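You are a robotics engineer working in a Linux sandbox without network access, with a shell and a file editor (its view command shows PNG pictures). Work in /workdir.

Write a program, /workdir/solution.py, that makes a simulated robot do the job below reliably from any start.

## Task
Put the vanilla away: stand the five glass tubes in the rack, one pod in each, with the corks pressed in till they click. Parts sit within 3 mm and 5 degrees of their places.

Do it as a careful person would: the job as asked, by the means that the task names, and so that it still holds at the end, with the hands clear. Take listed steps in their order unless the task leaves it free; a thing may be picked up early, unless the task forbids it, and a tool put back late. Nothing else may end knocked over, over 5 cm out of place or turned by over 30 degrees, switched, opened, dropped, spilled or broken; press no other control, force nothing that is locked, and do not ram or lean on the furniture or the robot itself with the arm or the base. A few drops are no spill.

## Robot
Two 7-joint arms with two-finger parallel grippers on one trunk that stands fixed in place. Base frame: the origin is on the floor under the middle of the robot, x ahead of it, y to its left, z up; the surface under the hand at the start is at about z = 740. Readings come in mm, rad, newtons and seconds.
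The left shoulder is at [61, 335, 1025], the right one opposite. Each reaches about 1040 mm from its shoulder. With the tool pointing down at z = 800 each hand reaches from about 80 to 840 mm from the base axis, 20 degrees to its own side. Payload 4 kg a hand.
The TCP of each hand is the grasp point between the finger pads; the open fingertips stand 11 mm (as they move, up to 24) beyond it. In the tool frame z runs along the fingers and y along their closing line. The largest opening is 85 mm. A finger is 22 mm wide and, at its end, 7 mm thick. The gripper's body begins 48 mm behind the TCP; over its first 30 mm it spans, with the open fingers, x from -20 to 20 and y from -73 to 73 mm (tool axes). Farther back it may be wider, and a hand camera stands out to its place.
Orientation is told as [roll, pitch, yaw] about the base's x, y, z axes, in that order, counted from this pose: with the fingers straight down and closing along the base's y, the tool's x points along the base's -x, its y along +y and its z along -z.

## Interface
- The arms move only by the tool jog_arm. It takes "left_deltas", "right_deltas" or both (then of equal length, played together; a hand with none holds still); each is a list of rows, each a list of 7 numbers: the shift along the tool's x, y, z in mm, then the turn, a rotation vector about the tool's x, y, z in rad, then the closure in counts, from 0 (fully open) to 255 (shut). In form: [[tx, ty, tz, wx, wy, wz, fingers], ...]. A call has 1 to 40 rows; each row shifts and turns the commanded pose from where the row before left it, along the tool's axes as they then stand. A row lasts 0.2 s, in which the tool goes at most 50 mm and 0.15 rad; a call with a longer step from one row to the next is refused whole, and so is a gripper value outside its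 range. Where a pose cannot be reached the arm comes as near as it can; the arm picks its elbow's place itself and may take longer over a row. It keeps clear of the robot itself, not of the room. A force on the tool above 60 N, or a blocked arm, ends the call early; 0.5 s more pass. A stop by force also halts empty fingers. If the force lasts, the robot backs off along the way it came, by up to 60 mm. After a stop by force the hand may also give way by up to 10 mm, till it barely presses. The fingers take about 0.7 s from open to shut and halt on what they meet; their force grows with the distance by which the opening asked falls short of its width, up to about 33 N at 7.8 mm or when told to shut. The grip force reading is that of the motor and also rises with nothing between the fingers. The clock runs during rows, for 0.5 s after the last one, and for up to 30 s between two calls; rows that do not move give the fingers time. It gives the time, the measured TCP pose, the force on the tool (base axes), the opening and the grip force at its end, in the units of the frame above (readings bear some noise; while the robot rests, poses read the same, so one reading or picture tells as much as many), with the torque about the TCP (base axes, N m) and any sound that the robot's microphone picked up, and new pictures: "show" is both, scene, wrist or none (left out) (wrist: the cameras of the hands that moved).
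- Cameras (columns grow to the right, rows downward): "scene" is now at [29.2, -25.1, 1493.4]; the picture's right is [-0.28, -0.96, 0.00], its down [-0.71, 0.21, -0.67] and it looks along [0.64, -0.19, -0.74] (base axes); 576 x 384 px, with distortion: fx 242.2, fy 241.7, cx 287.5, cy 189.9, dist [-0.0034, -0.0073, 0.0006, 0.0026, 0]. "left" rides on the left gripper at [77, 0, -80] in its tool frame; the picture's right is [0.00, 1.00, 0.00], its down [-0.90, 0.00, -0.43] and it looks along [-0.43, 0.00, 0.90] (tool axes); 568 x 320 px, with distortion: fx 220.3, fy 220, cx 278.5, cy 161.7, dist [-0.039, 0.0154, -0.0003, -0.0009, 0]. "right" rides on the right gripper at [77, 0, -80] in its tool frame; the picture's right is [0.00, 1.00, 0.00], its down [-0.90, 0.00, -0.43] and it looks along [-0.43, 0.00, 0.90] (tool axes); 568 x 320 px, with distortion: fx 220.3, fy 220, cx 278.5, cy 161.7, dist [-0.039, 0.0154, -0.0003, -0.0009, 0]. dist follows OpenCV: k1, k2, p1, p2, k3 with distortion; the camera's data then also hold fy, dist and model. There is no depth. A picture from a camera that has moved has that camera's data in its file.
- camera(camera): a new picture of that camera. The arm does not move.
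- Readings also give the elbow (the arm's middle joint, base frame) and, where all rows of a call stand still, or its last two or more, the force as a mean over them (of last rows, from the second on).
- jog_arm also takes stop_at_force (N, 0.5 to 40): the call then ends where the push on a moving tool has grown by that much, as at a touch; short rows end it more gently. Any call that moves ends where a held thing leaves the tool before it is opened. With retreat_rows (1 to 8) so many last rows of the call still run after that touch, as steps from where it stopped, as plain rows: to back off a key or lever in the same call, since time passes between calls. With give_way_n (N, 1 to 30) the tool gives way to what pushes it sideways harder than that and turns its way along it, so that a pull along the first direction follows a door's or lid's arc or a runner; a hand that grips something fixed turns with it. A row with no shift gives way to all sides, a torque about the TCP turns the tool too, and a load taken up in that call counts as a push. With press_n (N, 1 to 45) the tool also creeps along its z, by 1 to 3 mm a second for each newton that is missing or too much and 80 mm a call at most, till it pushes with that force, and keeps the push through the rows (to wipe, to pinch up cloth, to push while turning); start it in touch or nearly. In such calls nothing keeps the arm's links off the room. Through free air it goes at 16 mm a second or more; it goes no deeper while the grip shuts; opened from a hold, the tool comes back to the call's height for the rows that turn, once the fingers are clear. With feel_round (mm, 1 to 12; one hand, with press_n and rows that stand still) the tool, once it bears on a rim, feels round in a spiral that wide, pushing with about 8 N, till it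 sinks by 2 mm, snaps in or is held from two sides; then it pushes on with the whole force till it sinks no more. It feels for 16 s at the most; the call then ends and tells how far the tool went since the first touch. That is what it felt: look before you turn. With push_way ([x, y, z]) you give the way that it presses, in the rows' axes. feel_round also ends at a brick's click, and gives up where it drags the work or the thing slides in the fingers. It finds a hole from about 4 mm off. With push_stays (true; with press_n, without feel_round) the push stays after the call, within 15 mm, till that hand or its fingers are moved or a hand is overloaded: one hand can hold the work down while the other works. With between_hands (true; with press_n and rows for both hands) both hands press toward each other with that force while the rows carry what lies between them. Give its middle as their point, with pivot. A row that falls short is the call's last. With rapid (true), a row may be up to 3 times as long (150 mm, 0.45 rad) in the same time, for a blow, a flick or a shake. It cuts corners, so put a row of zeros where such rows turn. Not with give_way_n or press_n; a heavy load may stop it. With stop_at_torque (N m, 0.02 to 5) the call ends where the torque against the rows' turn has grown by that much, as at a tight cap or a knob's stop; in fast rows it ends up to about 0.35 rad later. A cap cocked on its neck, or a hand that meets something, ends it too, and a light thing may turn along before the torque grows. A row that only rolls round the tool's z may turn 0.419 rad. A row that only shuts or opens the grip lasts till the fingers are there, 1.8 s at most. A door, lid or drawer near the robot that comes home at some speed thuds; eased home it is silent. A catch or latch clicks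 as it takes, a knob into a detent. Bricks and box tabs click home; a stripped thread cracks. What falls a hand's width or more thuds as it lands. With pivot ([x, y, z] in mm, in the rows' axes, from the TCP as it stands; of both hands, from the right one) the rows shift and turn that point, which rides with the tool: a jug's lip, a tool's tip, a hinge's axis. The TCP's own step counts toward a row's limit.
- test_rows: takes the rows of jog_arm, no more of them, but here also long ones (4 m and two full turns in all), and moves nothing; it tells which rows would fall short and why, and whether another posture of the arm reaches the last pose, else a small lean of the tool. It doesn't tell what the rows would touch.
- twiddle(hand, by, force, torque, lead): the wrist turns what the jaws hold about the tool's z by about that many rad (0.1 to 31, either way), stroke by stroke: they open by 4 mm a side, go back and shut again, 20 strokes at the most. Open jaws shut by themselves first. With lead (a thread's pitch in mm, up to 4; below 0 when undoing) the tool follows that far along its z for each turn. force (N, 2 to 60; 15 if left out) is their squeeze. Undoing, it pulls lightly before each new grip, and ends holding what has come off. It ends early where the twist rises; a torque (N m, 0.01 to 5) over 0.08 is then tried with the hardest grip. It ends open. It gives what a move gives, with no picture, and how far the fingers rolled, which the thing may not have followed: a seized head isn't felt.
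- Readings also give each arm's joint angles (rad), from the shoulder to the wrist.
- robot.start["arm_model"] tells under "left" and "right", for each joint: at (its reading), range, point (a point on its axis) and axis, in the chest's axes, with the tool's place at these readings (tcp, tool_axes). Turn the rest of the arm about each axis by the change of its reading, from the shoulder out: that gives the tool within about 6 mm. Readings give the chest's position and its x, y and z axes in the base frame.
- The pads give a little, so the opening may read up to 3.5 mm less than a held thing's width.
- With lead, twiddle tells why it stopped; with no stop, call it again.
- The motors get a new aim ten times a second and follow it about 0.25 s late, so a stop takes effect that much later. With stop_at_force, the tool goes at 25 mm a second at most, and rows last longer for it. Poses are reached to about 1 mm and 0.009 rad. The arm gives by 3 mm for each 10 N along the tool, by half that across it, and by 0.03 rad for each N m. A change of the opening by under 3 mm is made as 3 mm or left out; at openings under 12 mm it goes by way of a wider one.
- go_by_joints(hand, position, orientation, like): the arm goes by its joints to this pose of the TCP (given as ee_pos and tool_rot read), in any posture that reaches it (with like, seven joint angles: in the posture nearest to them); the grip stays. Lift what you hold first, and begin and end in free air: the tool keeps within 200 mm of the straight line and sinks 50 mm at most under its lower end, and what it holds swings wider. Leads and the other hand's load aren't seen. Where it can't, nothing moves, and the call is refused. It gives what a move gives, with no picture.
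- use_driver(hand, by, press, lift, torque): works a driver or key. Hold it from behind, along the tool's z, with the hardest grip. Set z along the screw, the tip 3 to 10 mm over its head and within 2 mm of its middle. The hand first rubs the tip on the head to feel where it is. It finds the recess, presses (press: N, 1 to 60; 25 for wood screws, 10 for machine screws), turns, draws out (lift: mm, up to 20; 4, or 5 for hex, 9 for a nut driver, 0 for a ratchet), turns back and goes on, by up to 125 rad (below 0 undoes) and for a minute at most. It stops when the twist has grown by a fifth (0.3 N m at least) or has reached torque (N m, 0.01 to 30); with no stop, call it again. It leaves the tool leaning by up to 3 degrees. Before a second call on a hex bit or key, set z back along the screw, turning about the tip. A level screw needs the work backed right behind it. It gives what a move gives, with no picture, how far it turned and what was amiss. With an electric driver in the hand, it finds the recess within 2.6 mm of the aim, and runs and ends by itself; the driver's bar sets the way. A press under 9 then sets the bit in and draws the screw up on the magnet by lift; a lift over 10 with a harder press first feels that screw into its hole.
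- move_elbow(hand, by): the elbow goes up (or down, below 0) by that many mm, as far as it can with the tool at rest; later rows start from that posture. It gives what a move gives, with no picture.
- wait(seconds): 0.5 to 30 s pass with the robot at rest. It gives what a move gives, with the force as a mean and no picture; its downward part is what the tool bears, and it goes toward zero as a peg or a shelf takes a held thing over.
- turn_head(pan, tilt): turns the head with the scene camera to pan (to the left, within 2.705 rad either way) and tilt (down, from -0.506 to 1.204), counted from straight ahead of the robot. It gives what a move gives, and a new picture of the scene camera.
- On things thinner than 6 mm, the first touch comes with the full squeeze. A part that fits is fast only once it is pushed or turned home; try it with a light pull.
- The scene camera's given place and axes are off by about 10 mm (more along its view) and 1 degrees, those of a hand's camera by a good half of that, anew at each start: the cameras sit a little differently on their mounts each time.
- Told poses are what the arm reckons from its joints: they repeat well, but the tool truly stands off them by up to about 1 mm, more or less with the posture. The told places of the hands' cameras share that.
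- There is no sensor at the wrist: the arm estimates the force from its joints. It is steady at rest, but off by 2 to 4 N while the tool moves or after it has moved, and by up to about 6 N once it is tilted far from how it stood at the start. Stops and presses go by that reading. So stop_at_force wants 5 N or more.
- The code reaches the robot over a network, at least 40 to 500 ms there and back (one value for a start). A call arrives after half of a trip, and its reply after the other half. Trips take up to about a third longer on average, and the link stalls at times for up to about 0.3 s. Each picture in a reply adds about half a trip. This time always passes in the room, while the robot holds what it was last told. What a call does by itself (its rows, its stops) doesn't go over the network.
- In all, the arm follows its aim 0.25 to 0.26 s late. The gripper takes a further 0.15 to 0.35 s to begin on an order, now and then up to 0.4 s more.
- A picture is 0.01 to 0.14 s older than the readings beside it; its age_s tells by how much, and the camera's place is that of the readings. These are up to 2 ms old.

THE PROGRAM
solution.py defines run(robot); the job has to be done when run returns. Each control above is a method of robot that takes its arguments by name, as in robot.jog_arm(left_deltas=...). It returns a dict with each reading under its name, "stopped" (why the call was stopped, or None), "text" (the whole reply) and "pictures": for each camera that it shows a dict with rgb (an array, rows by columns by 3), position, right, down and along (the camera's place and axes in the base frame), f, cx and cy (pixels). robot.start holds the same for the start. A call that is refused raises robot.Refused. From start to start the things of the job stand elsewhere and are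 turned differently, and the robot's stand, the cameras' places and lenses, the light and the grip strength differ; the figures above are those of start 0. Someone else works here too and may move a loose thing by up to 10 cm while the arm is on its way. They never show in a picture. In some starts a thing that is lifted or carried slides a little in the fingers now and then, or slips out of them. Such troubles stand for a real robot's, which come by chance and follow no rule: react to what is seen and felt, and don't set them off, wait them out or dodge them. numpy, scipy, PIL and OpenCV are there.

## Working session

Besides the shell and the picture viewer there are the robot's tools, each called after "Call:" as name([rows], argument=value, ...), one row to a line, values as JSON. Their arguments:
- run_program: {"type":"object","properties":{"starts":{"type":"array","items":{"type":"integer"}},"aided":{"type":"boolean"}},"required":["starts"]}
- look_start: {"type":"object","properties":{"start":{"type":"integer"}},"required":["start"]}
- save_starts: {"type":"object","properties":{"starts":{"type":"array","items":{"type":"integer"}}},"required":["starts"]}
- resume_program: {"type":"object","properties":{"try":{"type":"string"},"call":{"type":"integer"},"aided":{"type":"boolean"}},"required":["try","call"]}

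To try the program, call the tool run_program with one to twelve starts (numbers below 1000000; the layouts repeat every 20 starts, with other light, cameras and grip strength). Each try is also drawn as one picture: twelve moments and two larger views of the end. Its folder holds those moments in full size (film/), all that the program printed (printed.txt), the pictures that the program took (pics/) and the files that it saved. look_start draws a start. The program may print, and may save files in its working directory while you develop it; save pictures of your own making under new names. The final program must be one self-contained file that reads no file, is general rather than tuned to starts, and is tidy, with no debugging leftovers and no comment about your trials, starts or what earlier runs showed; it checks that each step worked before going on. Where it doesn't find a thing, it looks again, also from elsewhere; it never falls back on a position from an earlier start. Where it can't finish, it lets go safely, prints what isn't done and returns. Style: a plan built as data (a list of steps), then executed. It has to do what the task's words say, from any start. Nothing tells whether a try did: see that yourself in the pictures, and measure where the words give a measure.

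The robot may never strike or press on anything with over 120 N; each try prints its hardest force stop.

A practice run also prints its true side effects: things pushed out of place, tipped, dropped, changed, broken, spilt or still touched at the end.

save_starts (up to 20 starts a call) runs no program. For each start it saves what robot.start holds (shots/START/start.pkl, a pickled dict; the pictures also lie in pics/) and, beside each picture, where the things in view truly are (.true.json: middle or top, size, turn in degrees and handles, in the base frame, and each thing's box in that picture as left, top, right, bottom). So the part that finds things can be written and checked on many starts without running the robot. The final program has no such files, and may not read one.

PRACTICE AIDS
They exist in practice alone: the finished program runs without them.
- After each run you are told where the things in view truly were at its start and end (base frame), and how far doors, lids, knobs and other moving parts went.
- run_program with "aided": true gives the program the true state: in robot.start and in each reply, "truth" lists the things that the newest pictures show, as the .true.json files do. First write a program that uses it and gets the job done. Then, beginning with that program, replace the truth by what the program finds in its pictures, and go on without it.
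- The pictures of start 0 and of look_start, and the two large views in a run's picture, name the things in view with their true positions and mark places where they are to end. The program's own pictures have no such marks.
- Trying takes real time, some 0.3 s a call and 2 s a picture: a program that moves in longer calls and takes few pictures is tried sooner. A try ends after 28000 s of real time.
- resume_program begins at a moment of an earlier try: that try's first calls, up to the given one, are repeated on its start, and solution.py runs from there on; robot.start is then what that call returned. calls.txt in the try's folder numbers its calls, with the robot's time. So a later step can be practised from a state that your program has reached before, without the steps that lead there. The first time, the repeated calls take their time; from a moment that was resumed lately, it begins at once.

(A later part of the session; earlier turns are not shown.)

Call:
run_program(starts=[2,3,4,5,6,7,8,9,10,11,12,13], aided=true)

```text
start 2: the program ran to its end; ended at 450 s after 311 calls; force stops 0; side effects: none; picture: runs/008_start2/film.png
truly, at the start (base frame, mm): tube rack middle [623.0, 47.0, 784.0], turned -99.0 degrees; glass tube middle [638.0, 472.0, 766.0], turned -91.0 degrees; whole vanilla pod middle [663.0, -163.0, 764.0], turned -90.0 degrees; glass tube middle [636.0, 416.0, 766.0], turned -91.0 degrees; whole vanilla pod middle [663.0, -211.0, 764.0], turned -90.0 degrees; glass tube middle [635.0, 360.0, 766.0], turned -91.0 degrees; whole vanilla pod middle [663.0, -259.0, 764.0], turned -90.0 degrees; glass tube middle [634.0, 304.0, 766.0], turned -91.0 degrees; whole vanilla pod middle [663.0, -307.0, 764.0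], turned -90.0 degrees; glass tube middle [633.0, 248.0, 766.0], turned -91.0 degrees; whole vanilla pod middle [663.0, -355.0, 764.0], turned -90.0 degrees; cork stopper middle [447.0, -80.0, 753.0], turned 31.0 degrees; cork stopper middle [736.0, -31.0, 753.0], turned -101.0 degrees; cork stopper middle [522.0, -179.0, 763.0], turned 44.0 degrees; cork stopper middle [477.0, -428.0, 753.0], turned 106.0 degrees; cork stopper middle [494.0, -380.0, 763.0], turned 166.0 degrees
truly, at the end (base frame, mm): tube rack middle [623.0, 47.0, 784.0], turned -99.0 degrees; glass tube middle [639.0, 141.0, 838.0], turned -147.0 degrees; whole vanilla pod middle [641.0, 138.0, 829.0], turned -56.0 degrees; glass tube middle [631.0, 95.0, 838.0], turned -144.0 degrees; whole vanilla pod middle [633.0, 91.0, 829.0], turned -53.0 degrees; glass tube middle [623.0, 47.0, 838.0], turned -145.0 degrees; whole vanilla pod middle [623.0, 44.0, 829.0], turned -55.0 degrees; glass tube middle [615.0, -1.0, 838.0], turned -145.0 degrees; whole vanilla pod middle [616.0, -3.0, 829.0], turned -54.0 degrees; glass tube middle [607.0, -48.0, 838.0], turned -146.0 degrees; whole vanilla pod middle [609.0, -51.0, 829.0], turned -54.0 degrees; cork stopper middle [615.0, -1.0, 920.0], turned 63.0 degrees; cork stopper middle [607.0, -48.0, 920.0], turned -70.0 degrees; cork stopper middle [623.0, 47.0, 920.0], turned 75.0 degrees; cork stopper middle [639.0, 141.0, 920.0], turned 134.0 degrees; cork stopper middle [631.0, 95.0, 920.0], turned 167.0 degrees
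0.41, 0.76, 1.53, -0.32]  
297 432.1 jog r insert 6 [632.6, 138.4, 941.2] w 26.8 F [-0.1, 1.5, 1.1] [0.55, 1.12, -0.78, 0.5, 0.76, 1.46, -0.36] stopped in row 6 (right hand): the force on the tool changed by as much as was asked; the commanded pose now l 
298 433.4 jog r insert 3 [632.7, 139.3, 941.0] w 26.8 F [0.1, 0.9, 8.2] [0.55, 1.11, -0.78, 0.51, 0.76, 1.45, -0.36]  
299 434.2 jog r insert 1 [632.9, 139.1, 940.9] w 26.8 F [0.0, 0.9, 11.6] [0.54, 1.11, -0.78, 0.52, 0.76, 1.44, -0.37]  
300 435.1 jog r insert 1 [633.2, 139.3, 940.8] w 26.8 F [-0.1, 0.7, 14.7] [0.54, 1.11, -0.78, 0.53, 0.76, 1.43, -0.37]  
301 435.9 jog r insert 1 [633.9, 139.4, 940.5] w 26.8 F [0.2, 0.6, 16.8] [0.54, 1.1, -0.78, 0.53, 0.76, 1.43, -0.37]  
302 436.8 jog r insert 1 [634.3, 140.2, 940.4] w 26.8 F [0.4, 0.0, 19.9] [0.53, 1.1, -0.78, 0.54, 0.76, 1.42, -0.38]  
303 437.6 jog r insert 1 [635.1, 139.8, 938.8] w 26.8 F [0.3, 0.2, 21.4] [0.53, 1.1, -0.78, 0.55, 0.76, 1.41, -0.38]  {'heard': 'snap'}
304 438.5 jog r insert 1 [632.7, 138.4, 939.4] w 26.8 F [2.4, 2.0, -1.2] [0.55, 1.12, -0.77, 0.5, 0.75, 1.46, -0.36]  
      MOVED 1 tube [640.0, 142.0, 838.0] -146.0 1 -> [638.0, 141.0, 838.0] -147.0 0
      MOVED 2 pod [642.0, 139.0, 829.0] -55.0 4 -> [640.0, 138.0, 829.0] -56.0 4
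305 439.8 jog r release 1 [631.7, 138.6, 939.8] w 35.2 F [2.0, 1.5, -0.9] [0.55, 1.11, -0.77, 0.5, 0.75, 1.46, -0.36]  
306 440.8 jog r release 2 [632.6, 138.3, 984.2] w 35.2 F [1.2, 0.6, -0.4] [0.61, 1.12, -0.75, 0.29, 0.74, 1.6, -0.27]  
308 445.8 jog l park 20 [468.3, 419.9, 999.6] w 9.2 F [-1.6, -1.9, 0.2] [-0.52, 0.16, -0.29, 1.89, -0.02, 0.84, 0.25]  
     planned [-1.3, 0.41, -1.39, 1.89, 0.51, 0.95, -0.28] miss [1.749 0.009] h 996.7164445504818
309 449.5 jog r park 14 [467.7, -419.2, 1000.4] w 35.2 F [0.5, 2.4, -1.1] [-1.12, 0.29, -1.05, 1.87, 0.28, 0.88, -0.04]  
     planned [-1.3, 0.41, -1.39, 1.89, 0.51, 0.95, -0.28] miss [2.468 0.004] h 984.8
[('rack', [623.0, 47.0, 784.0], 0), ('tube', [639.0, 141.0, 838.0], 0), ('pod', [641.0, 138.0, 829.0], 4), ('tube', [631.0, 95.0, 838.0], 0), ('pod', [633.0, 91.0, 829.0], 4), ('tube', [623.0, 47.0, 838.0], 0), ('pod', [623.0, 44.0, 829.0], 5), ('tube', [615.0, -1.0, 838.0], 0), ('pod', [616.0, -3.0, 829.0], 5), ('tube', [607.0, -48.0, 838.0], 0), ('pod', [609.0, -51.0, 829.0], 5), ('cork', [615.0, -1.0, 920.0], 0), ('cork', [607.0, -48.0, 920.0], 0), ('cork', [623.0, 47.0, 920.0], 0), ('cork', [639.0, 141.0, 920.0], 0), ('cork', [631.0, 95.0, 920.0], 0)]

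start 3: the program ran to its end; ended at 420 s after 307 calls; force stops 0; side effects: none; picture: runs/008_start3/film.png
truly, at the start (base frame, mm): tube rack middle [594.0, -46.0, 784.0], turned -94.0 degrees; glass tube middle [597.0, 377.0, 766.0], turned -84.0 degrees; whole vanilla pod middle [675.0, -240.0, 764.0], turned -87.0 degrees; glass tube middle [603.0, 321.0, 766.0], turned -84.0 degrees; whole vanilla pod middle [678.0, -288.0, 764.0], turned -87.0 degrees; glass tube middle [609.0, 266.0, 766.0], turned -84.0 degrees; whole vanilla pod middle [680.0, -336.0, 764.0], turned -87.0 degrees; glass tube middle [615.0, 210.0, 766.0], turned -84.0 degrees; whole vanilla pod middle [683.0, -384.0, 764.0], turned -87.0 degrees; glass tube middle [621.0, 154.0, 766.0], turned -84.0 degrees; whole vanilla pod middle [686.0, -432.0, 764.0], turned -87.0 degrees; cork stopper middle [499.0, -381.0, 753.0], turned -143.0 degrees; cork stopper middle [483.0, -101.0, 753.0], turned -119.0 degrees; cork stopper middle [640.0, -510.0, 753.0], turned 128.0 degrees; cork stopper middle [720.0, -119.0, 753.0], turned -95.0 degrees; cork stopper middle [433.0, -209.0, 753.0], turned -144.0 degrees
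truly, at the end (base frame, mm): tube rack middle [594.0, -46.0, 784.0], turned -94.0 degrees; glass tube middle [601.0, 50.0, 838.0], turned -139.0 degrees; whole vanilla pod middle [602.0, 47.0, 829.0], turned -48.0 degrees; glass tube middle [597.0, 2.0, 838.0], turned -140.0 degrees; whole vanilla pod middle [599.0, 0.0, 829.0], turned -51.0 degrees; glass tube middle [593.0, -46.0, 838.0], turned -141.0 degrees; whole vanilla pod middle [596.0, -49.0, 829.0], turned -50.0 degrees; glass tube middle [590.0, -94.0, 838.0], turned -148.0 degrees; whole vanilla pod middle [591.0, -97.0, 829.0], turned -49.0 degrees; glass tube middle [586.0, -142.0, 838.0], turned -149.0 degrees; whole vanilla pod middle [588.0, -146.0, 829.0], turned -52.0 degrees; cork stopper middle [593.0, -46.0, 920.0], turned -110.0 degrees; cork stopper middle [586.0, -142.0, 920.0], turned -87.0 degrees; cork stopper middle [597.0, 2.0, 920.0], turned 160.0 degrees; cork stopper middle [807.0, -71.0, 753.0], turned -88.0 degrees; cork stopper middle [590.0, -94.0, 920.0], turned -110.0 degrees
t 0 tool x from up 78.0
     planned [0.2, 0.75, -0.73, 1.16, 0.53, 1.2, -0.25] miss [2.597 0.002] h 998.1940664102733
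292 400.9 jog r insert 1 [595.1, -0.2, 964.9] w 26.4 F [-0.8, -0.1, 0.8] [0.12, 0.86, -0.96, 1.16, 0.75, 1.24, -0.37]  
293 402.9 jog r insert 6 [595.6, 0.5, 947.9] w 26.4 F [-0.4, -1.0, 2.2] [0.11, 0.88, -0.97, 1.18, 0.78, 1.21, -0.39] stopped in row 6 (right hand): the force on the tool changed by as much as was asked; the commanded pose now l 
294 404.1 jog r insert 3 [596.0, 0.9, 947.6] w 26.4 F [-1.4, -1.8, 11.7] [0.11, 0.87, -0.96, 1.2, 0.78, 1.2, -0.4]  
295 404.9 jog r insert 1 [596.3, 1.4, 947.3] w 26.4 F [-1.5, -2.4, 15.6] [0.11, 0.87, -0.96, 1.2, 0.78, 1.19, -0.4]  
296 405.7 jog r insert 1 [596.7, 1.7, 947.2] w 26.4 F [-2.3, -3.1, 18.1] [0.11, 0.87, -0.96, 1.2, 0.78, 1.19, -0.4]  
297 406.5 jog r insert 1 [596.7, 1.8, 947.0] w 26.4 F [-1.7, -2.5, 21.6] [0.11, 0.87, -0.96, 1.2, 0.78, 1.18, -0.4]  
298 407.3 jog r insert 1 [596.5, 1.5, 945.9] w 26.4 F [-1.7, -3.9, 24.5] [0.11, 0.87, -0.96, 1.21, 0.78, 1.18, -0.4]  {'heard': 'snap'}
299 408.9 jog r insert 1 [595.1, 0.1, 947.1] w 26.4 F [-1.4, -1.8, 0.8] [0.12, 0.87, -0.96, 1.18, 0.77, 1.21, -0.39]  
      MOVED 4 pod [601.0, 1.0, 828.0] -51.0 5 -> [599.0, 0.0, 830.0] -51.0 5
300 410.6 jog r release 1 [595.2, 0.0, 946.9] w 35.3 F [-1.2, -0.6, 1.4] [0.12, 0.88, -0.96, 1.18, 0.77, 1.21, -0.39]  
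301 411.8 jog r release 2 [595.2, -0.3, 992.0] w 35.3 F [-0.7, -0.8, 1.1] [0.13, 0.83, -0.97, 1.09, 0.72, 1.31, -0.34]  
304 416.8 jog l park 20 [470.8, 420.2, 1000.2] w 9.2 F [-0.9, 0.3, 0.0] [-0.64, 0.17, -0.43, 1.88, 0.02, 0.85, 0.22]  
     planned [-1.3, 0.41, -1.39, 1.89, 0.51, 0.95, -0.28] miss [0.849 0.003] h 996.7164445504818
305 420.2 jog r park 10 [469.2, -420.5, 999.5] w 35.3 F [-0.8, 0.1, 1.3] [-1.2, 0.36, -1.22, 1.87, 0.42, 0.91, -0.17]  
     planned [-1.3, 0.41, -1.39, 1.89, 0.51, 0.95, -0.28] miss [1.068 0.004] h 991.9
[('rack', [594.0, -46.0, 784.0], 0), ('tube', [601.0, 50.0, 838.0], 0), ('pod', [602.0, 47.0, 829.0], 5), ('tube', [597.0, 2.0, 838.0], 0), ('pod', [599.0, 0.0, 829.0], 5), ('tube', [593.0, -46.0, 838.0], 0), ('pod', [596.0, -49.0, 829.0], 4), ('tube', [590.0, -94.0, 838.0], 0), ('pod', [591.0, -97.0, 829.0], 4), ('tube', [586.0, -142.0, 838.0], 0), ('pod', [588.0, -146.0, 829.0], 4), ('cork', [593.0, -46.0, 920.0], 0), ('cork', [586.0, -142.0, 920.0], 0), ('cork', [597.0, 2.0, 920.0], 0), ('cork', [807.0, -71.0, 753.0], 0), ('cork', [590.0, -94.0, 920.0], 0)]

start 4: the program ran to its end; ended at 550 s after 300 calls; force stops 0; side effects: none; picture: runs/008_start4/film.png
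truly, at the start (base frame, mm): tube rack middle [612.0, 72.0, 784.0], turned -96.0 degrees; glass tube middle [608.0, 482.0, 766.0], turned -90.0 degrees; whole vanilla pod middle [685.0, -158.0, 764.0], turned -100.0 degrees; glass tube middle [608.0, 426.0, 766.0], turned -90.0 degrees; whole vanilla pod middle [677.0, -206.0, 764.0], turned -100.0 degrees; glass tube middle [608.0, 370.0, 766.0], turned -90.0 degrees; whole vanilla pod middle [669.0, -253.0, 764.0], turned -100.0 degrees; glass tube middle [608.0, 314.0, 766.0], turned -90.0 degrees; whole vanilla pod middle [661.0, -300.0, 764.0], turned -100.0 degrees; glass tube middle [608.0, 258.0, 766.0], turned -90.0 degrees; whole vanilla pod middle [653.0, -348.0, 764.0], turned -100.0 degrees; cork stopper middle [549.0, -301.0, 763.0], turned 115.0 degrees; cork stopper middle [428.0, -399.0, 753.0], turned -173.0 degrees; cork stopper middle [584.0, -389.0, 753.0], turned 153.0 degrees; cork stopper middle [450.0, 14.0, 753.0], turned -85.0 degrees; cork stopper middle [654.0, -104.0, 753.0], turned 4.0 degrees
truly, at the end (base frame, mm): tube rack middle [612.0, 72.0, 784.0], turned -96.0 degrees; glass tube middle [621.0, 167.0, 838.0], turned -141.0 degrees; whole vanilla pod middle [622.0, 164.0, 829.0], turned -50.0 degrees; glass tube middle [617.0, 119.0, 838.0], turned -142.0 degrees; whole vanilla pod middle [620.0, 117.0, 829.0], turned -50.0 degrees; glass tube middle [611.0, 72.0, 838.0], turned -149.0 degrees; whole vanilla pod middle [614.0, 69.0, 829.0], turned -53.0 degrees; glass tube middle [607.0, 25.0, 838.0], turned -138.0 degrees; whole vanilla pod middle [606.0, 22.0, 829.0], turned -47.0 degrees; glass tube middle [602.0, -24.0, 838.0], turned -131.0 degrees; whole vanilla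 pod middle [604.0, -26.0, 829.0], turned -48.0 degrees; cork stopper middle [607.0, 25.0, 920.0], turned 156.0 degrees; cork stopper middle [617.0, 119.0, 920.0], turned -136.0 degrees; cork stopper middle [611.0, 72.0, 920.0], turned -178.0 degrees; cork stopper middle [602.0, -24.0, 920.0], turned -45.0 degrees; cork stopper middle [654.0, -104.0, 753.0], turned 4.0 degrees
.66, 0.54, 1.4, -0.29] miss [2.198 0.004] h 998.1940664102733
284 523.0 jog r insert 1 [615.2, 116.9, 962.2] w 26.7 F [-0.4, 0.7, 0.3] [0.45, 1.05, -0.93, 0.67, 0.85, 1.45, -0.38]  
285 525.5 jog r insert 6 [615.4, 116.8, 942.2] w 26.7 F [1.2, 0.5, 2.0] [0.43, 1.06, -0.95, 0.73, 0.87, 1.4, -0.41] stopped in row 6 (right hand): the force on the tool changed by as much as was asked; the commanded pose now l 
286 527.1 jog r insert 3 [615.2, 117.6, 942.0] w 26.7 F [1.5, 0.7, 11.0] [0.42, 1.06, -0.95, 0.75, 0.87, 1.38, -0.42]  
287 528.2 jog r insert 1 [616.2, 118.2, 941.9] w 26.7 F [0.4, -0.2, 14.5] [0.42, 1.06, -0.94, 0.75, 0.87, 1.38, -0.42]  
288 529.4 jog r insert 1 [616.2, 118.4, 941.8] w 26.7 F [0.1, 0.1, 16.6] [0.42, 1.06, -0.94, 0.75, 0.87, 1.38, -0.42]  
289 530.6 jog r insert 1 [616.2, 118.6, 941.6] w 26.7 F [-0.2, 0.4, 19.6] [0.42, 1.06, -0.94, 0.76, 0.88, 1.36, -0.43]  
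290 531.7 jog r insert 1 [616.5, 118.7, 940.6] w 26.7 F [0.6, 0.8, 21.9] [0.42, 1.05, -0.94, 0.77, 0.88, 1.36, -0.43]  
291 532.8 jog r insert 1 [617.0, 118.9, 938.8] w 26.4 F [-0.1, 0.8, 23.2] [0.42, 1.06, -0.94, 0.77, 0.88, 1.35, -0.44]  {'heard': 'snap'}
292 534.7 jog r insert 1 [615.2, 117.3, 940.4] w 26.4 F [0.3, 2.3, -0.2] [0.43, 1.06, -0.93, 0.74, 0.86, 1.39, -0.41]  
293 537.0 jog r release 1 [615.2, 117.3, 940.2] w 35.3 F [0.1, 2.0, 0.2] [0.43, 1.06, -0.93, 0.74, 0.86, 1.39, -0.41]  
294 538.4 jog r release 2 [614.3, 118.6, 984.6] w 35.3 F [0.6, 0.2, 0.0] [0.47, 1.03, -0.93, 0.61, 0.84, 1.5, -0.36]  
297 544.6 jog l park 20 [469.4, 420.0, 1000.0] w 9.3 F [1.0, -3.3, 1.0] [-0.56, 0.16, -0.33, 1.89, -0.01, 0.84, 0.25]  
     planned [-1.3, 0.41, -1.39, 1.89, 0.51, 0.95, -0.28] miss [0.6   0.002] h 996.7164445504818
298 548.2 jog r park 13 [469.1, -420.4, 1000.5] w 35.3 F [-0.6, 2.3, 1.7] [-1.25, 0.43, -1.34, 1.87, 0.52, 0.94, -0.26]  
     planned [-1.3, 0.41, -1.39, 1.89, 0.51, 0.95, -0.28] miss [1.105 0.006] h 984.8
[('rack', [612.0, 72.0, 784.0], 0), ('tube', [621.0, 167.0, 838.0], 0), ('pod', [622.0, 164.0, 829.0], 4), ('tube', [617.0, 119.0, 838.0], 0), ('pod', [620.0, 117.0, 829.0], 4), ('tube', [611.0, 72.0, 838.0], 0), ('pod', [614.0, 69.0, 829.0], 5), ('tube', [607.0, 25.0, 838.0], 0), ('pod', [606.0, 22.0, 829.0], 5), ('tube', [602.0, -24.0, 838.0], 0), ('pod', [604.0, -26.0, 829.0], 4), ('cork', [607.0, 25.0, 920.0], 0), ('cork', [617.0, 119.0, 920.0], 0), ('cork', [611.0, 72.0, 920.0], 0), ('cork', [602.0, -24.0, 920.0], 0), ('cork', [654.0, -104.0, 753.0], 69)]

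start 5: the program ran to its end; ended at 398 s after 299 calls; force stops 0; side effects: vanilla cork is still touched; picture: runs/008_start5/film.png
truly, at the start (base frame, mm): tube rack middle [648.0, 60.0, 784.0], turned -90.0 degrees; glass tube middle [664.0, 481.0, 766.0], turned -79.0 degrees; whole vanilla pod middle [698.0, -150.0, 764.0], turned -90.0 degrees; glass tube middle [675.0, 426.0, 766.0], turned -79.0 degrees; whole vanilla pod middle [698.0, -198.0, 764.0], turned -90.0 degrees; glass tube middle [685.0, 371.0, 766.0], turned -79.0 degrees; whole vanilla pod middle [698.0, -246.0, 764.0], turned -90.0 degrees; glass tube middle [695.0, 316.0, 766.0], turned -79.0 degrees; whole vanilla pod middle [698.0, -294.0, 764.0], turned -90.0 degrees; glass tube middle [706.0, 261.0, 766.0], turned -79.0 degrees; whole vanilla pod middle [698.0, -342.0, 764.0], turned -90.0 degrees; cork stopper middle [587.0, -413.0, 753.0], turned -96.0 degrees; cork stopper middle [635.0, -410.0, 753.0], turned -124.0 degrees; cork stopper middle [549.0, -294.0, 763.0], turned 78.0 degrees; cork stopper middle [720.0, -104.0, 753.0], turned -73.0 degrees; cork stopper middle [758.0, -410.0, 753.0], turned -45.0 degrees
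truly, at the end (base frame, mm): tube rack middle [648.0, 60.0, 784.0], turned -90.0 degrees; glass tube middle [648.0, 156.0, 838.0], turned -134.0 degrees; whole vanilla pod middle [650.0, 153.0, 829.0], turned -44.0 degrees; glass tube middle [648.0, 108.0, 838.0], turned -135.0 degrees; whole vanilla pod middle [651.0, 106.0, 829.0], turned -44.0 degrees; glass tube middle [647.0, 60.0, 838.0], turned -135.0 degrees; whole vanilla pod middle [649.0, 56.0, 829.0], turned -44.0 degrees; glass tube middle [647.0, 12.0, 838.0], turned -134.0 degrees; whole vanilla pod middle [649.0, 8.0, 829.0], turned -44.0 degrees; glass tube middle [648.0, -35.0, 838.0], turned -139.0 degrees; whole vanilla pod middle [652.0, -38.0, 829.0], turned -50.0 degrees; cork stopper middle [588.0, -414.0, 799.0], turned -97.0 degrees; cork stopper middle [647.0, 60.0, 920.0], turned -84.0 degrees; cork stopper middle [647.0, 12.0, 920.0], turned 118.0 degrees; cork stopper middle [648.0, -35.0, 921.0], turned -33.0 degrees; cork stopper middle [648.0, 108.0, 920.0], turned -5.0 degrees
17 [644.7, 105.8, 970.9] w 26.8 F [-0.6, -0.7, 0.8] [0.46, 1.09, -0.88, 0.49, 0.78, 1.51, -0.14]  
     planned [0.51, 1.03, -0.58, 0.49, 0.51, 1.48, -0.08] miss [1.783 0.008] h 998.1940664102733
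277 377.8 jog r insert 1 [645.2, 106.8, 957.1] w 26.8 F [0.2, 0.3, 1.0] [0.45, 1.1, -0.92, 0.53, 0.82, 1.48, -0.16]  
278 380.0 jog r insert 6 [645.4, 107.6, 938.0] w 26.8 F [-0.3, 1.0, 3.3] [0.43, 1.11, -0.91, 0.58, 0.82, 1.44, -0.18] stopped in row 6 (right hand): the force on the tool changed by as much as was asked; the commanded pose now l 
279 381.2 jog r insert 3 [645.2, 108.0, 937.8] w 26.8 F [0.0, -0.2, 10.5] [0.43, 1.11, -0.91, 0.6, 0.82, 1.42, -0.19]  
280 381.9 jog r insert 1 [645.7, 108.1, 937.6] w 26.8 F [0.1, -0.6, 14.0] [0.42, 1.1, -0.91, 0.61, 0.82, 1.41, -0.19]  
281 382.7 jog r insert 1 [646.1, 108.4, 937.4] w 26.8 F [-0.8, -1.2, 15.8] [0.42, 1.1, -0.91, 0.61, 0.82, 1.41, -0.2]  
282 383.5 jog r insert 1 [645.9, 108.5, 937.2] w 26.8 F [0.1, -1.0, 18.3] [0.42, 1.1, -0.91, 0.62, 0.82, 1.4, -0.2]  
283 384.2 jog r insert 1 [646.5, 108.5, 936.5] w 26.8 F [-0.3, -0.4, 20.4] [0.42, 1.1, -0.9, 0.62, 0.82, 1.4, -0.2]  {'heard': 'snap'}
284 385.7 jog r insert 1 [645.3, 107.7, 938.2] w 26.8 F [0.7, 0.3, 0.1] [0.44, 1.11, -0.9, 0.58, 0.81, 1.43, -0.18]  
      MOVED 3 tube [649.0, 109.0, 838.0] -135.0 1 -> [647.0, 108.0, 839.0] -135.0 1
285 387.6 jog r release 1 [645.1, 108.0, 938.1] w 35.2 F [-0.1, -0.4, 0.6] [0.44, 1.11, -0.9, 0.58, 0.81, 1.43, -0.18]  
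286 389.0 jog r release 2 [645.3, 107.1, 982.4] w 35.2 F [0.6, -0.4, 1.6] [0.48, 1.09, -0.88, 0.43, 0.79, 1.55, -0.11]  
289 392.9 jog r look_cork 15 [585.4, -414.7, 841.8] w 38.0 F [-0.8, -2.1, 0.2] [-0.68, 0.8, -0.82, 1.7, 0.79, 0.77, -0.46]  
     planned [-0.67, 0.75, -0.79, 1.73, 0.76, 0.74, -0.46] miss [2.56  0.013] h 963.1940664102733
291 394.4 jog r pre_cork 3 [584.4, -414.3, 771.8] w 38.0 F [0.2, 0.1, -0.2] [-0.61, 0.89, -0.69, 1.76, 0.92, 0.61, -0.57]  
293 395.8 jog r grip 1 [584.4, -414.3, 771.9] w 26.8 F [0.2, 0.1, -0.3] [-0.61, 0.89, -0.69, 1.76, 0.92, 0.61, -0.57]  
      HELD 11 cork [-1.1  0.8 18. ] tilt 1 tool x from up 78.2
294 396.8 jog r lift 2 [585.0, -414.0, 817.3] w 26.8 F [0.9, 0.1, 0.0] [-0.65, 0.82, -0.76, 1.72, 0.83, 0.7, -0.49]  
296 397.9 jog l watch 2 [608.9, 296.5, 998.0] w 9.2 F [1.1, 0.0, 0.2] [-0.97, 0.73, -1.17, 1.7, 0.18, 0.65, 2.41]  
     planned [-0.89, 0.59, -0.95, 1.72, -0.18, 0.64, 2.7] miss [1.388 0.004] h 996.7164445504818
SETBACK cork 4 no place
holding; quit

start 6: the program crashed; ended at 10 s after 3 calls; force stops 0; side effects: none; picture: runs/008_start6/film.png
truly, at the start (base frame, mm): tube rack middle [622.0, -42.0, 784.0], turned -101.0 degrees; glass tube middle [590.0, 377.0, 766.0], turned -82.0 degrees; whole vanilla pod middle [642.0, -240.0, 764.0], turned -92.0 degrees; glass tube middle [598.0, 322.0, 766.0], turned -82.0 degrees; whole vanilla pod middle [640.0, -288.0, 764.0], turned -92.0 degrees; glass tube middle [605.0, 266.0, 766.0], turned -82.0 degrees; whole vanilla pod middle [639.0, -336.0, 764.0], turned -92.0 degrees; glass tube middle [613.0, 211.0, 766.0], turned -82.0 degrees; whole vanilla pod middle [637.0, -384.0, 764.0], turned -92.0 degrees; glass tube middle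 [620.0, 155.0, 766.0], turned -82.0 degrees; whole vanilla pod middle [636.0, -432.0, 764.0], turned -92.0 degrees; cork stopper middle [517.0, 50.0, 753.0], turned -54.0 degrees; cork stopper middle [493.0, -223.0, 763.0], turned -78.0 degrees; cork stopper middle [457.0, -374.0, 753.0], turned -6.0 degrees; cork stopper middle [525.0, -506.0, 753.0], turned -128.0 degrees; cork stopper middle [702.0, -513.0, 753.0], turned 36.0 degrees
truly, at the end (base frame, mm): tube rack middle [622.0, -42.0, 784.0], turned -101.0 degrees; glass tube middle [590.0, 377.0, 766.0], turned -82.0 degrees; whole vanilla pod middle [642.0, -240.0, 764.0], turned -92.0 degrees; glass tube middle [598.0, 322.0, 766.0], turned -82.0 degrees; whole vanilla pod middle [640.0, -288.0, 764.0], turned -92.0 degrees; glass tube middle [605.0, 266.0, 766.0], turned -82.0 degrees; whole vanilla pod middle [639.0, -336.0, 764.0], turned -92.0 degrees; glass tube middle [613.0, 211.0, 766.0], turned -82.0 degrees; whole vanilla pod middle [637.0, -384.0, 764.0], turned -92.0 degrees; glass tube middle [620.0, 155.0, 766.0], turned -82.0 degrees; whole vanilla pod middle [636.0, -432.0, 764.0], turned -92.0 degrees; cork stopper middle [517.0, 50.0, 753.0], turned -54.0 degrees; cork stopper middle [493.0, -223.0, 763.0], turned -78.0 degrees; cork stopper middle [457.0, -374.0, 753.0], turned -6.0 degrees; cork stopper middle [525.0, -506.0, 753.0], turned -128.0 degrees; tube board middle [605.0, 266.0, 753.0], turned -82.0 degrees
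1 5.6 jog l start 25 [520.4, 289.9, 1020.0] w 85.1 F [0.4, -3.9, -0.9] [0.15, 0.17, 0.05, 1.83, 0.03, 0.8, -0.12]  
     planned [-0.87, 0.41, -1.35, 1.83, 0.66, 0.97, -0.71] miss [0.412 0.003] h 1020.0
2 9.7 go_ l start 0 [520.4, 290.3, 1020.4] w 85.1 F [-1.2, -1.3, -0.8] [-0.81, 0.42, -1.25, 1.8, 0.65, 0.95, -0.67]  
Traceback (most recent call last):
  File "solution.py", line 503, in run
    J.travel(A, np.array([520, OUTWARD[side] * 290, 1020.0]), tool_axes(0, 20)); J.shot(side, 'survey')
                                                                                 ~~~~~~^^^^^^^^^^^^^^^^
  File "solution.py", line 410, in shot
    s.robot.tag = tag; s.robot.camera(camera=cam)
                       ~~~~~~~~~~~~~~^^^^^^^^^^^^
  File "solution.py", line 389, in call
    if dist(a['centre'], b['centre']) > 1.8 or abs(a['tilt'] - b['tilt']) > 1: print('      MOVED', i, KIND[b['name']], a['centre'], a['yaw'], a['tilt'], '->', b['centre'], b['yaw'], b['tilt'])
                                                                                                       ~~~~^^^^^^^^^^^
KeyError: 'tube board'

start 7: the program ran to its end; ended at 453 s after 314 calls; force stops 0; side effects: none; picture: runs/008_start7/film.png
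truly, at the start (base frame, mm): tube rack middle [550.0, 49.0, 784.0], turned -104.0 degrees; glass tube middle [571.0, 473.0, 766.0], turned -94.0 degrees; whole vanilla pod middle [598.0, -150.0, 764.0], turned -90.0 degrees; glass tube middle [567.0, 417.0, 766.0], turned -94.0 degrees; whole vanilla pod middle [598.0, -198.0, 764.0], turned -90.0 degrees; glass tube middle [563.0, 361.0, 766.0], turned -94.0 degrees; whole vanilla pod middle [598.0, -246.0, 764.0], turned -90.0 degrees; glass tube middle [558.0, 305.0, 766.0], turned -94.0 degrees; whole vanilla pod middle [598.0, -294.0, 764.0], turned -90.0 degrees; glass tube middle [554.0, 250.0, 766.0], turned -94.0 degrees; whole vanilla pod middle [598.0, -342.0, 764.0], turned -90.0 degrees; cork stopper middle [433.0, -87.0, 753.0], turned -6.0 degrees; cork stopper middle [463.0, -413.0, 753.0], turned 157.0 degrees; cork stopper middle [417.0, 37.0, 753.0], turned -123.0 degrees; cork stopper middle [539.0, -409.0, 753.0], turned -27.0 degrees; cork stopper middle [386.0, -229.0, 753.0], turned 14.0 degrees
truly, at the end (base frame, mm): tube rack middle [550.0, 49.0, 784.0], turned -104.0 degrees; glass tube middle [574.0, 143.0, 838.0], turned -150.0 degrees; whole vanilla pod middle [576.0, 139.0, 829.0], turned -59.0 degrees; glass tube middle [562.0, 95.0, 838.0], turned -148.0 degrees; whole vanilla pod middle [560.0, 92.0, 829.0], turned -61.0 degrees; glass tube middle [550.0, 49.0, 838.0], turned -151.0 degrees; whole vanilla pod middle [552.0, 45.0, 829.0], turned -59.0 degrees; glass tube middle [538.0, 2.0, 838.0], turned -147.0 degrees; whole vanilla pod middle [541.0, -1.0, 829.0], turned -40.0 degrees; glass tube middle [526.0, -44.0, 838.0], turned -140.0 degrees; whole vanilla pod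 middle [530.0, -47.0, 829.0], turned -29.0 degrees; cork stopper middle [538.0, 2.0, 920.0], turned 16.0 degrees; cork stopper middle [573.0, 143.0, 921.0], turned 180.0 degrees; cork stopper middle [526.0, -44.0, 920.0], turned -98.0 degrees; cork stopper middle [562.0, 95.0, 920.0], turned -5.0 degrees; cork stopper middle [550.0, 49.0, 920.0], turned 38.0 degrees
rt 3 [571.0, 141.6, 939.6] w 26.9 F [0.6, -0.8, 14.6] [0.5, 0.99, -0.82, 0.86, 0.79, 1.32, -0.66]  
301 437.1 jog r insert 1 [571.4, 142.0, 939.2] w 26.9 F [-0.3, -1.3, 17.1] [0.5, 0.99, -0.81, 0.86, 0.79, 1.31, -0.66]  
302 438.0 jog r insert 1 [571.7, 141.8, 938.8] w 26.9 F [-0.6, -1.5, 20.2] [0.5, 0.98, -0.81, 0.87, 0.79, 1.31, -0.66]  
303 438.8 jog r insert 1 [571.8, 141.6, 936.7] w 26.9 F [0.8, -1.8, 20.9] [0.5, 0.98, -0.81, 0.88, 0.79, 1.3, -0.67]  
      SLID 12 cork [-0.4  0.1 17.1] tilt 1 tool x from up 76.8
304 439.6 jog r insert 1 [571.6, 141.9, 933.0] w 26.9 F [-0.3, -1.5, 20.2] [0.5, 0.99, -0.81, 0.88, 0.79, 1.29, -0.67]  
      SLID 12 cork [-0.4  0.1 13.3] tilt 0 tool x from up 76.8
305 440.4 jog r insert 1 [572.5, 142.2, 931.0] w 26.9 F [-0.2, -1.6, 21.4] [0.5, 0.99, -0.81, 0.88, 0.8, 1.29, -0.67]  
      SLID 12 cork [ 0.4 -0.5 11.4] tilt 1 tool x from up 76.7
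306 441.2 jog r insert 1 [571.8, 142.3, 927.6] w 26.5 F [0.7, -1.5, 21.1] [0.5, 0.99, -0.81, 0.89, 0.8, 1.28, -0.68]  
      SLID 12 cork [ 1.8 -0.1  8.2] tilt 1 tool x from up 76.7
307 442.1 jog r insert 1 [570.1, 140.5, 928.5] w 26.5 F [1.5, -1.3, 2.7] [0.51, 1.0, -0.8, 0.86, 0.78, 1.31, -0.66]  
308 443.3 jog r release 1 [569.4, 140.7, 927.4] w 34.7 F [-0.2, -0.6, 1.3] [0.51, 1.0, -0.8, 0.87, 0.78, 1.31, -0.66]  
      MOVED 12 cork [573.0, 142.0, 921.0] -180.0 2 -> [573.0, 143.0, 921.0] 180.0 0
309 444.3 jog r release 2 [569.3, 140.8, 972.7] w 34.7 F [-0.9, -1.4, 0.8] [0.53, 0.97, -0.8, 0.76, 0.75, 1.42, -0.61]  
311 449.4 jog l park 21 [469.2, 420.2, 1000.7] w 9.2 F [0.9, -0.2, -1.0] [-0.71, 0.18, -0.52, 1.88, 0.05, 0.85, 0.18]  
     planned [-1.3, 0.41, -1.39, 1.89, 0.51, 0.95, -0.28] miss [1.082 0.007] h 996.7164445504818
312 452.9 jog r park 14 [469.5, -420.9, 1000.7] w 34.7 F [-1.2, -0.4, 0.5] [-1.16, 0.33, -1.14, 1.86, 0.36, 0.9, -0.11]  
     planned [-1.3, 0.41, -1.39, 1.89, 0.51, 0.95, -0.28] miss [1.245 0.004] h 993.6
[('rack', [550.0, 49.0, 784.0], 0), ('tube', [574.0, 143.0, 838.0], 0), ('pod', [576.0, 139.0, 829.0], 4), ('tube', [562.0, 95.0, 838.0], 0), ('pod', [560.0, 92.0, 829.0], 4), ('tube', [550.0, 49.0, 838.0], 0), ('pod', [552.0, 45.0, 829.0], 3), ('tube', [538.0, 2.0, 838.0], 0), ('pod', [541.0, -1.0, 829.0], 4), ('tube', [526.0, -44.0, 838.0], 0), ('pod', [530.0, -47.0, 829.0], 3), ('cork', [538.0, 2.0, 920.0], 0), ('cork', [573.0, 143.0, 921.0], 0), ('cork', [526.0, -44.0, 920.0], 0), ('cork', [562.0, 95.0, 920.0], 0), ('cork', [550.0, 49.0, 920.0], 0)]

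start 8: the program ran to its end; ended at 445 s after 311 calls; force stops 0; side effects: none; picture: runs/008_start8/film.png
truly, at the start (base frame, mm): tube rack middle [601.0, -38.0, 784.0], turned -95.0 degrees; glass tube middle [592.0, 383.0, 766.0], turned -89.0 degrees; whole vanilla pod middle [632.0, -258.0, 764.0], turned -93.0 degrees; glass tube middle [594.0, 327.0, 766.0], turned -89.0 degrees; whole vanilla pod middle [629.0, -306.0, 764.0], turned -93.0 degrees; glass tube middle [595.0, 271.0, 766.0], turned -89.0 degrees; whole vanilla pod middle [627.0, -354.0, 764.0], turned -93.0 degrees; glass tube middle [596.0, 215.0, 766.0], turned -89.0 degrees; whole vanilla pod middle [625.0, -402.0, 764.0], turned -93.0 degrees; glass tube middle [598.0, 159.0, 766.0], turned -89.0 degrees; whole vanilla pod middle [623.0, -449.0, 764.0], turned -93.0 degrees; cork stopper middle [481.0, -487.0, 753.0], turned -38.0 degrees; cork stopper middle [425.0, -44.0, 753.0], turned 22.0 degrees; cork stopper middle [694.0, -187.0, 753.0], turned -84.0 degrees; cork stopper middle [473.0, -233.0, 763.0], turned 78.0 degrees; cork stopper middle [414.0, -170.0, 753.0], turned -104.0 degrees
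truly, at the end (base frame, mm): tube rack middle [601.0, -38.0, 784.0], turned -95.0 degrees; glass tube middle [610.0, 58.0, 838.0], turned -141.0 degrees; whole vanilla pod middle [610.0, 54.0, 829.0], turned -51.0 degrees; glass tube middle [605.0, 10.0, 838.0], turned -139.0 degrees; whole vanilla pod middle [608.0, 7.0, 829.0], turned -49.0 degrees; glass tube middle [600.0, -38.0, 838.0], turned -140.0 degrees; whole vanilla pod middle [603.0, -40.0, 829.0], turned -47.0 degrees; glass tube middle [596.0, -86.0, 838.0], turned -139.0 degrees; whole vanilla pod middle [599.0, -89.0, 829.0], turned -48.0 degrees; glass tube middle [592.0, -134.0, 838.0], turned -138.0 degrees; whole vanilla pod middle [592.0, -137.0, 829.0], turned -57.0 degrees; cork stopper middle [610.0, 58.0, 921.0], turned -3.0 degrees; cork stopper middle [592.0, -134.0, 920.0], turned 57.0 degrees; cork stopper middle [600.0, -38.0, 920.0], turned -46.0 degrees; cork stopper middle [605.0, 10.0, 920.0], turned 113.0 degrees; cork stopper middle [596.0, -86.0, 920.0], turned -68.0 degrees
.1, 54.4, 941.2] w 26.9 F [1.7, -1.5, 1.3] [0.27, 0.93, -0.87, 1.02, 0.75, 1.24, -0.39]  
      MOVED 2 pod [610.0, 54.0, 829.0] -49.0 4 -> [608.0, 54.0, 829.0] -49.0 5
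299 429.8 jog r insert 1 [603.2, 54.8, 941.0] w 26.9 F [0.7, -1.9, 3.9] [0.27, 0.93, -0.87, 1.03, 0.75, 1.24, -0.39]  
300 430.6 jog r insert 1 [603.6, 55.0, 940.8] w 26.9 F [0.8, -2.7, 6.9] [0.27, 0.93, -0.87, 1.03, 0.75, 1.23, -0.39]  
301 431.5 jog r insert 1 [603.6, 56.2, 940.9] w 26.9 F [-0.1, -2.3, 10.2] [0.27, 0.93, -0.87, 1.03, 0.75, 1.23, -0.4]  
302 432.5 jog r insert 1 [604.3, 56.0, 940.4] w 26.9 F [1.0, -3.0, 13.7] [0.27, 0.92, -0.87, 1.04, 0.75, 1.22, -0.4]  
303 433.3 jog r insert 1 [604.9, 56.7, 940.3] w 26.9 F [-0.5, -2.2, 16.1] [0.27, 0.92, -0.87, 1.04, 0.75, 1.22, -0.4]  
      SLID 11 cork [-1.4 -0.6 19.5] tilt 1 tool x from up 76.9
304 434.2 jog r insert 1 [603.1, 54.3, 941.7] w 26.9 F [1.2, -0.2, 0.4] [0.27, 0.93, -0.87, 1.02, 0.74, 1.24, -0.39]  
      MOVED 1 tube [609.0, 59.0, 838.0] -139.0 1 -> [608.0, 57.0, 838.0] -141.0 2
      MOVED 2 pod [609.0, 55.0, 829.0] -49.0 4 -> [608.0, 54.0, 829.0] -50.0 6
305 435.4 jog r release 1 [603.0, 54.4, 941.7] w 35.5 F [0.2, -0.3, 0.4] [0.27, 0.93, -0.87, 1.02, 0.74, 1.24, -0.39]  
      MOVED 11 cork [605.0, 57.0, 922.0] -3.0 1 -> [607.0, 57.0, 921.0] -3.0 1
306 436.6 jog r release 2 [602.9, 54.3, 987.2] w 35.5 F [-0.3, -0.7, -0.7] [0.29, 0.89, -0.87, 0.93, 0.71, 1.35, -0.34]  
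      MOVED 11 cork [607.0, 57.0, 921.0] -3.0 1 -> [610.0, 58.0, 921.0] -3.0 0
308 441.5 jog l park 20 [468.7, 420.4, 1000.3] w 9.5 F [1.1, 0.9, -0.1] [-0.66, 0.17, -0.45, 1.88, 0.02, 0.85, 0.22]  
     planned [-1.3, 0.41, -1.39, 1.89, 0.51, 0.95, -0.28] miss [1.393 0.005] h 996.7164445504818
309 444.8 jog r park 12 [468.2, -422.4, 999.6] w 35.5 F [1.1, -1.1, -1.7] [-1.16, 0.32, -1.12, 1.87, 0.34, 0.88, -0.08]  
     planned [-1.3, 0.41, -1.39, 1.89, 0.51, 0.95, -0.28] miss [3.027 0.002] h 986.3
[('rack', [601.0, -38.0, 784.0], 0), ('tube', [610.0, 58.0, 838.0], 0), ('pod', [610.0, 54.0, 829.0], 4), ('tube', [605.0, 10.0, 838.0], 0), ('pod', [608.0, 7.0, 829.0], 4), ('tube', [600.0, -38.0, 838.0], 0), ('pod', [603.0, -40.0, 829.0], 5), ('tube', [596.0, -86.0, 838.0], 0), ('pod', [599.0, -89.0, 829.0], 4), ('tube', [592.0, -134.0, 838.0], 0), ('pod', [592.0, -137.0, 829.0], 4), ('cork', [610.0, 58.0, 921.0], 0), ('cork', [592.0, -134.0, 920.0], 0), ('cork', [600.0, -38.0, 920.0], 0), ('cork', [605.0, 10.0, 920.0], 0), ('cork', [596.0, -86.0, 920.0], 0)]

start 9: the program crashed; ended at 452 s after 307 calls; force stops 0; side effects: none; picture: runs/008_start9/film.png
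truly, at the start (base frame, mm): tube rack middle [606.0, 5.0, 784.0], turned -89.0 degrees; glass tube middle [654.0, 437.0, 766.0], turned -95.0 degrees; whole vanilla pod middle [648.0, -200.0, 764.0], turned -90.0 degrees; glass tube middle [649.0, 381.0, 766.0], turned -95.0 degrees; whole vanilla pod middle [648.0, -248.0, 764.0], turned -90.0 degrees; glass tube middle [644.0, 325.0, 766.0], turned -95.0 degrees; whole vanilla pod middle [648.0, -296.0, 764.0], turned -90.0 degrees; glass tube middle [639.0, 270.0, 766.0], turned -95.0 degrees; whole vanilla pod middle [648.0, -344.0, 764.0], turned -90.0 degrees; glass tube middle [634.0, 214.0, 766.0], turned -95.0 degrees; whole vanilla pod middle [648.0, -392.0, 764.0], turned -90.0 degrees; cork stopper middle [466.0, -375.0, 753.0], turned -31.0 degrees; cork stopper middle [453.0, -293.0, 753.0], turned 171.0 degrees; cork stopper middle [671.0, -468.0, 753.0], turned -124.0 degrees; cork stopper middle [517.0, -134.0, 753.0], turned 2.0 degrees; cork stopper middle [589.0, -166.0, 763.0], turned -18.0 degrees
truly, at the end (base frame, mm): tube rack middle [606.0, 5.0, 784.0], turned -89.0 degrees; glass tube middle [604.0, 101.0, 838.0], turned -133.0 degrees; whole vanilla pod middle [607.0, 99.0, 829.0], turned -45.0 degrees; glass tube middle [604.0, 53.0, 838.0], turned -133.0 degrees; whole vanilla pod middle [608.0, 50.0, 829.0], turned -43.0 degrees; glass tube middle [605.0, 5.0, 838.0], turned -139.0 degrees; whole vanilla pod middle [609.0, 3.0, 829.0], turned -46.0 degrees; glass tube middle [607.0, -43.0, 838.0], turned -136.0 degrees; whole vanilla pod middle [609.0, -45.0, 829.0], turned -45.0 degrees; glass tube middle [607.0, -91.0, 838.0], turned -134.0 degrees; whole vanilla pod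 middle [610.0, -93.0, 829.0], turned -43.0 degrees; cork stopper middle [605.0, 53.0, 920.0], turned 8.0 degrees; cork stopper middle [605.0, 5.0, 920.0], turned -150.0 degrees; cork stopper middle [604.0, 101.0, 920.0], turned -82.0 degrees; cork stopper middle [607.0, -91.0, 920.0], turned 43.0 degrees; cork stopper middle [607.0, -43.0, 920.0], turned -9.0 degrees
33]  
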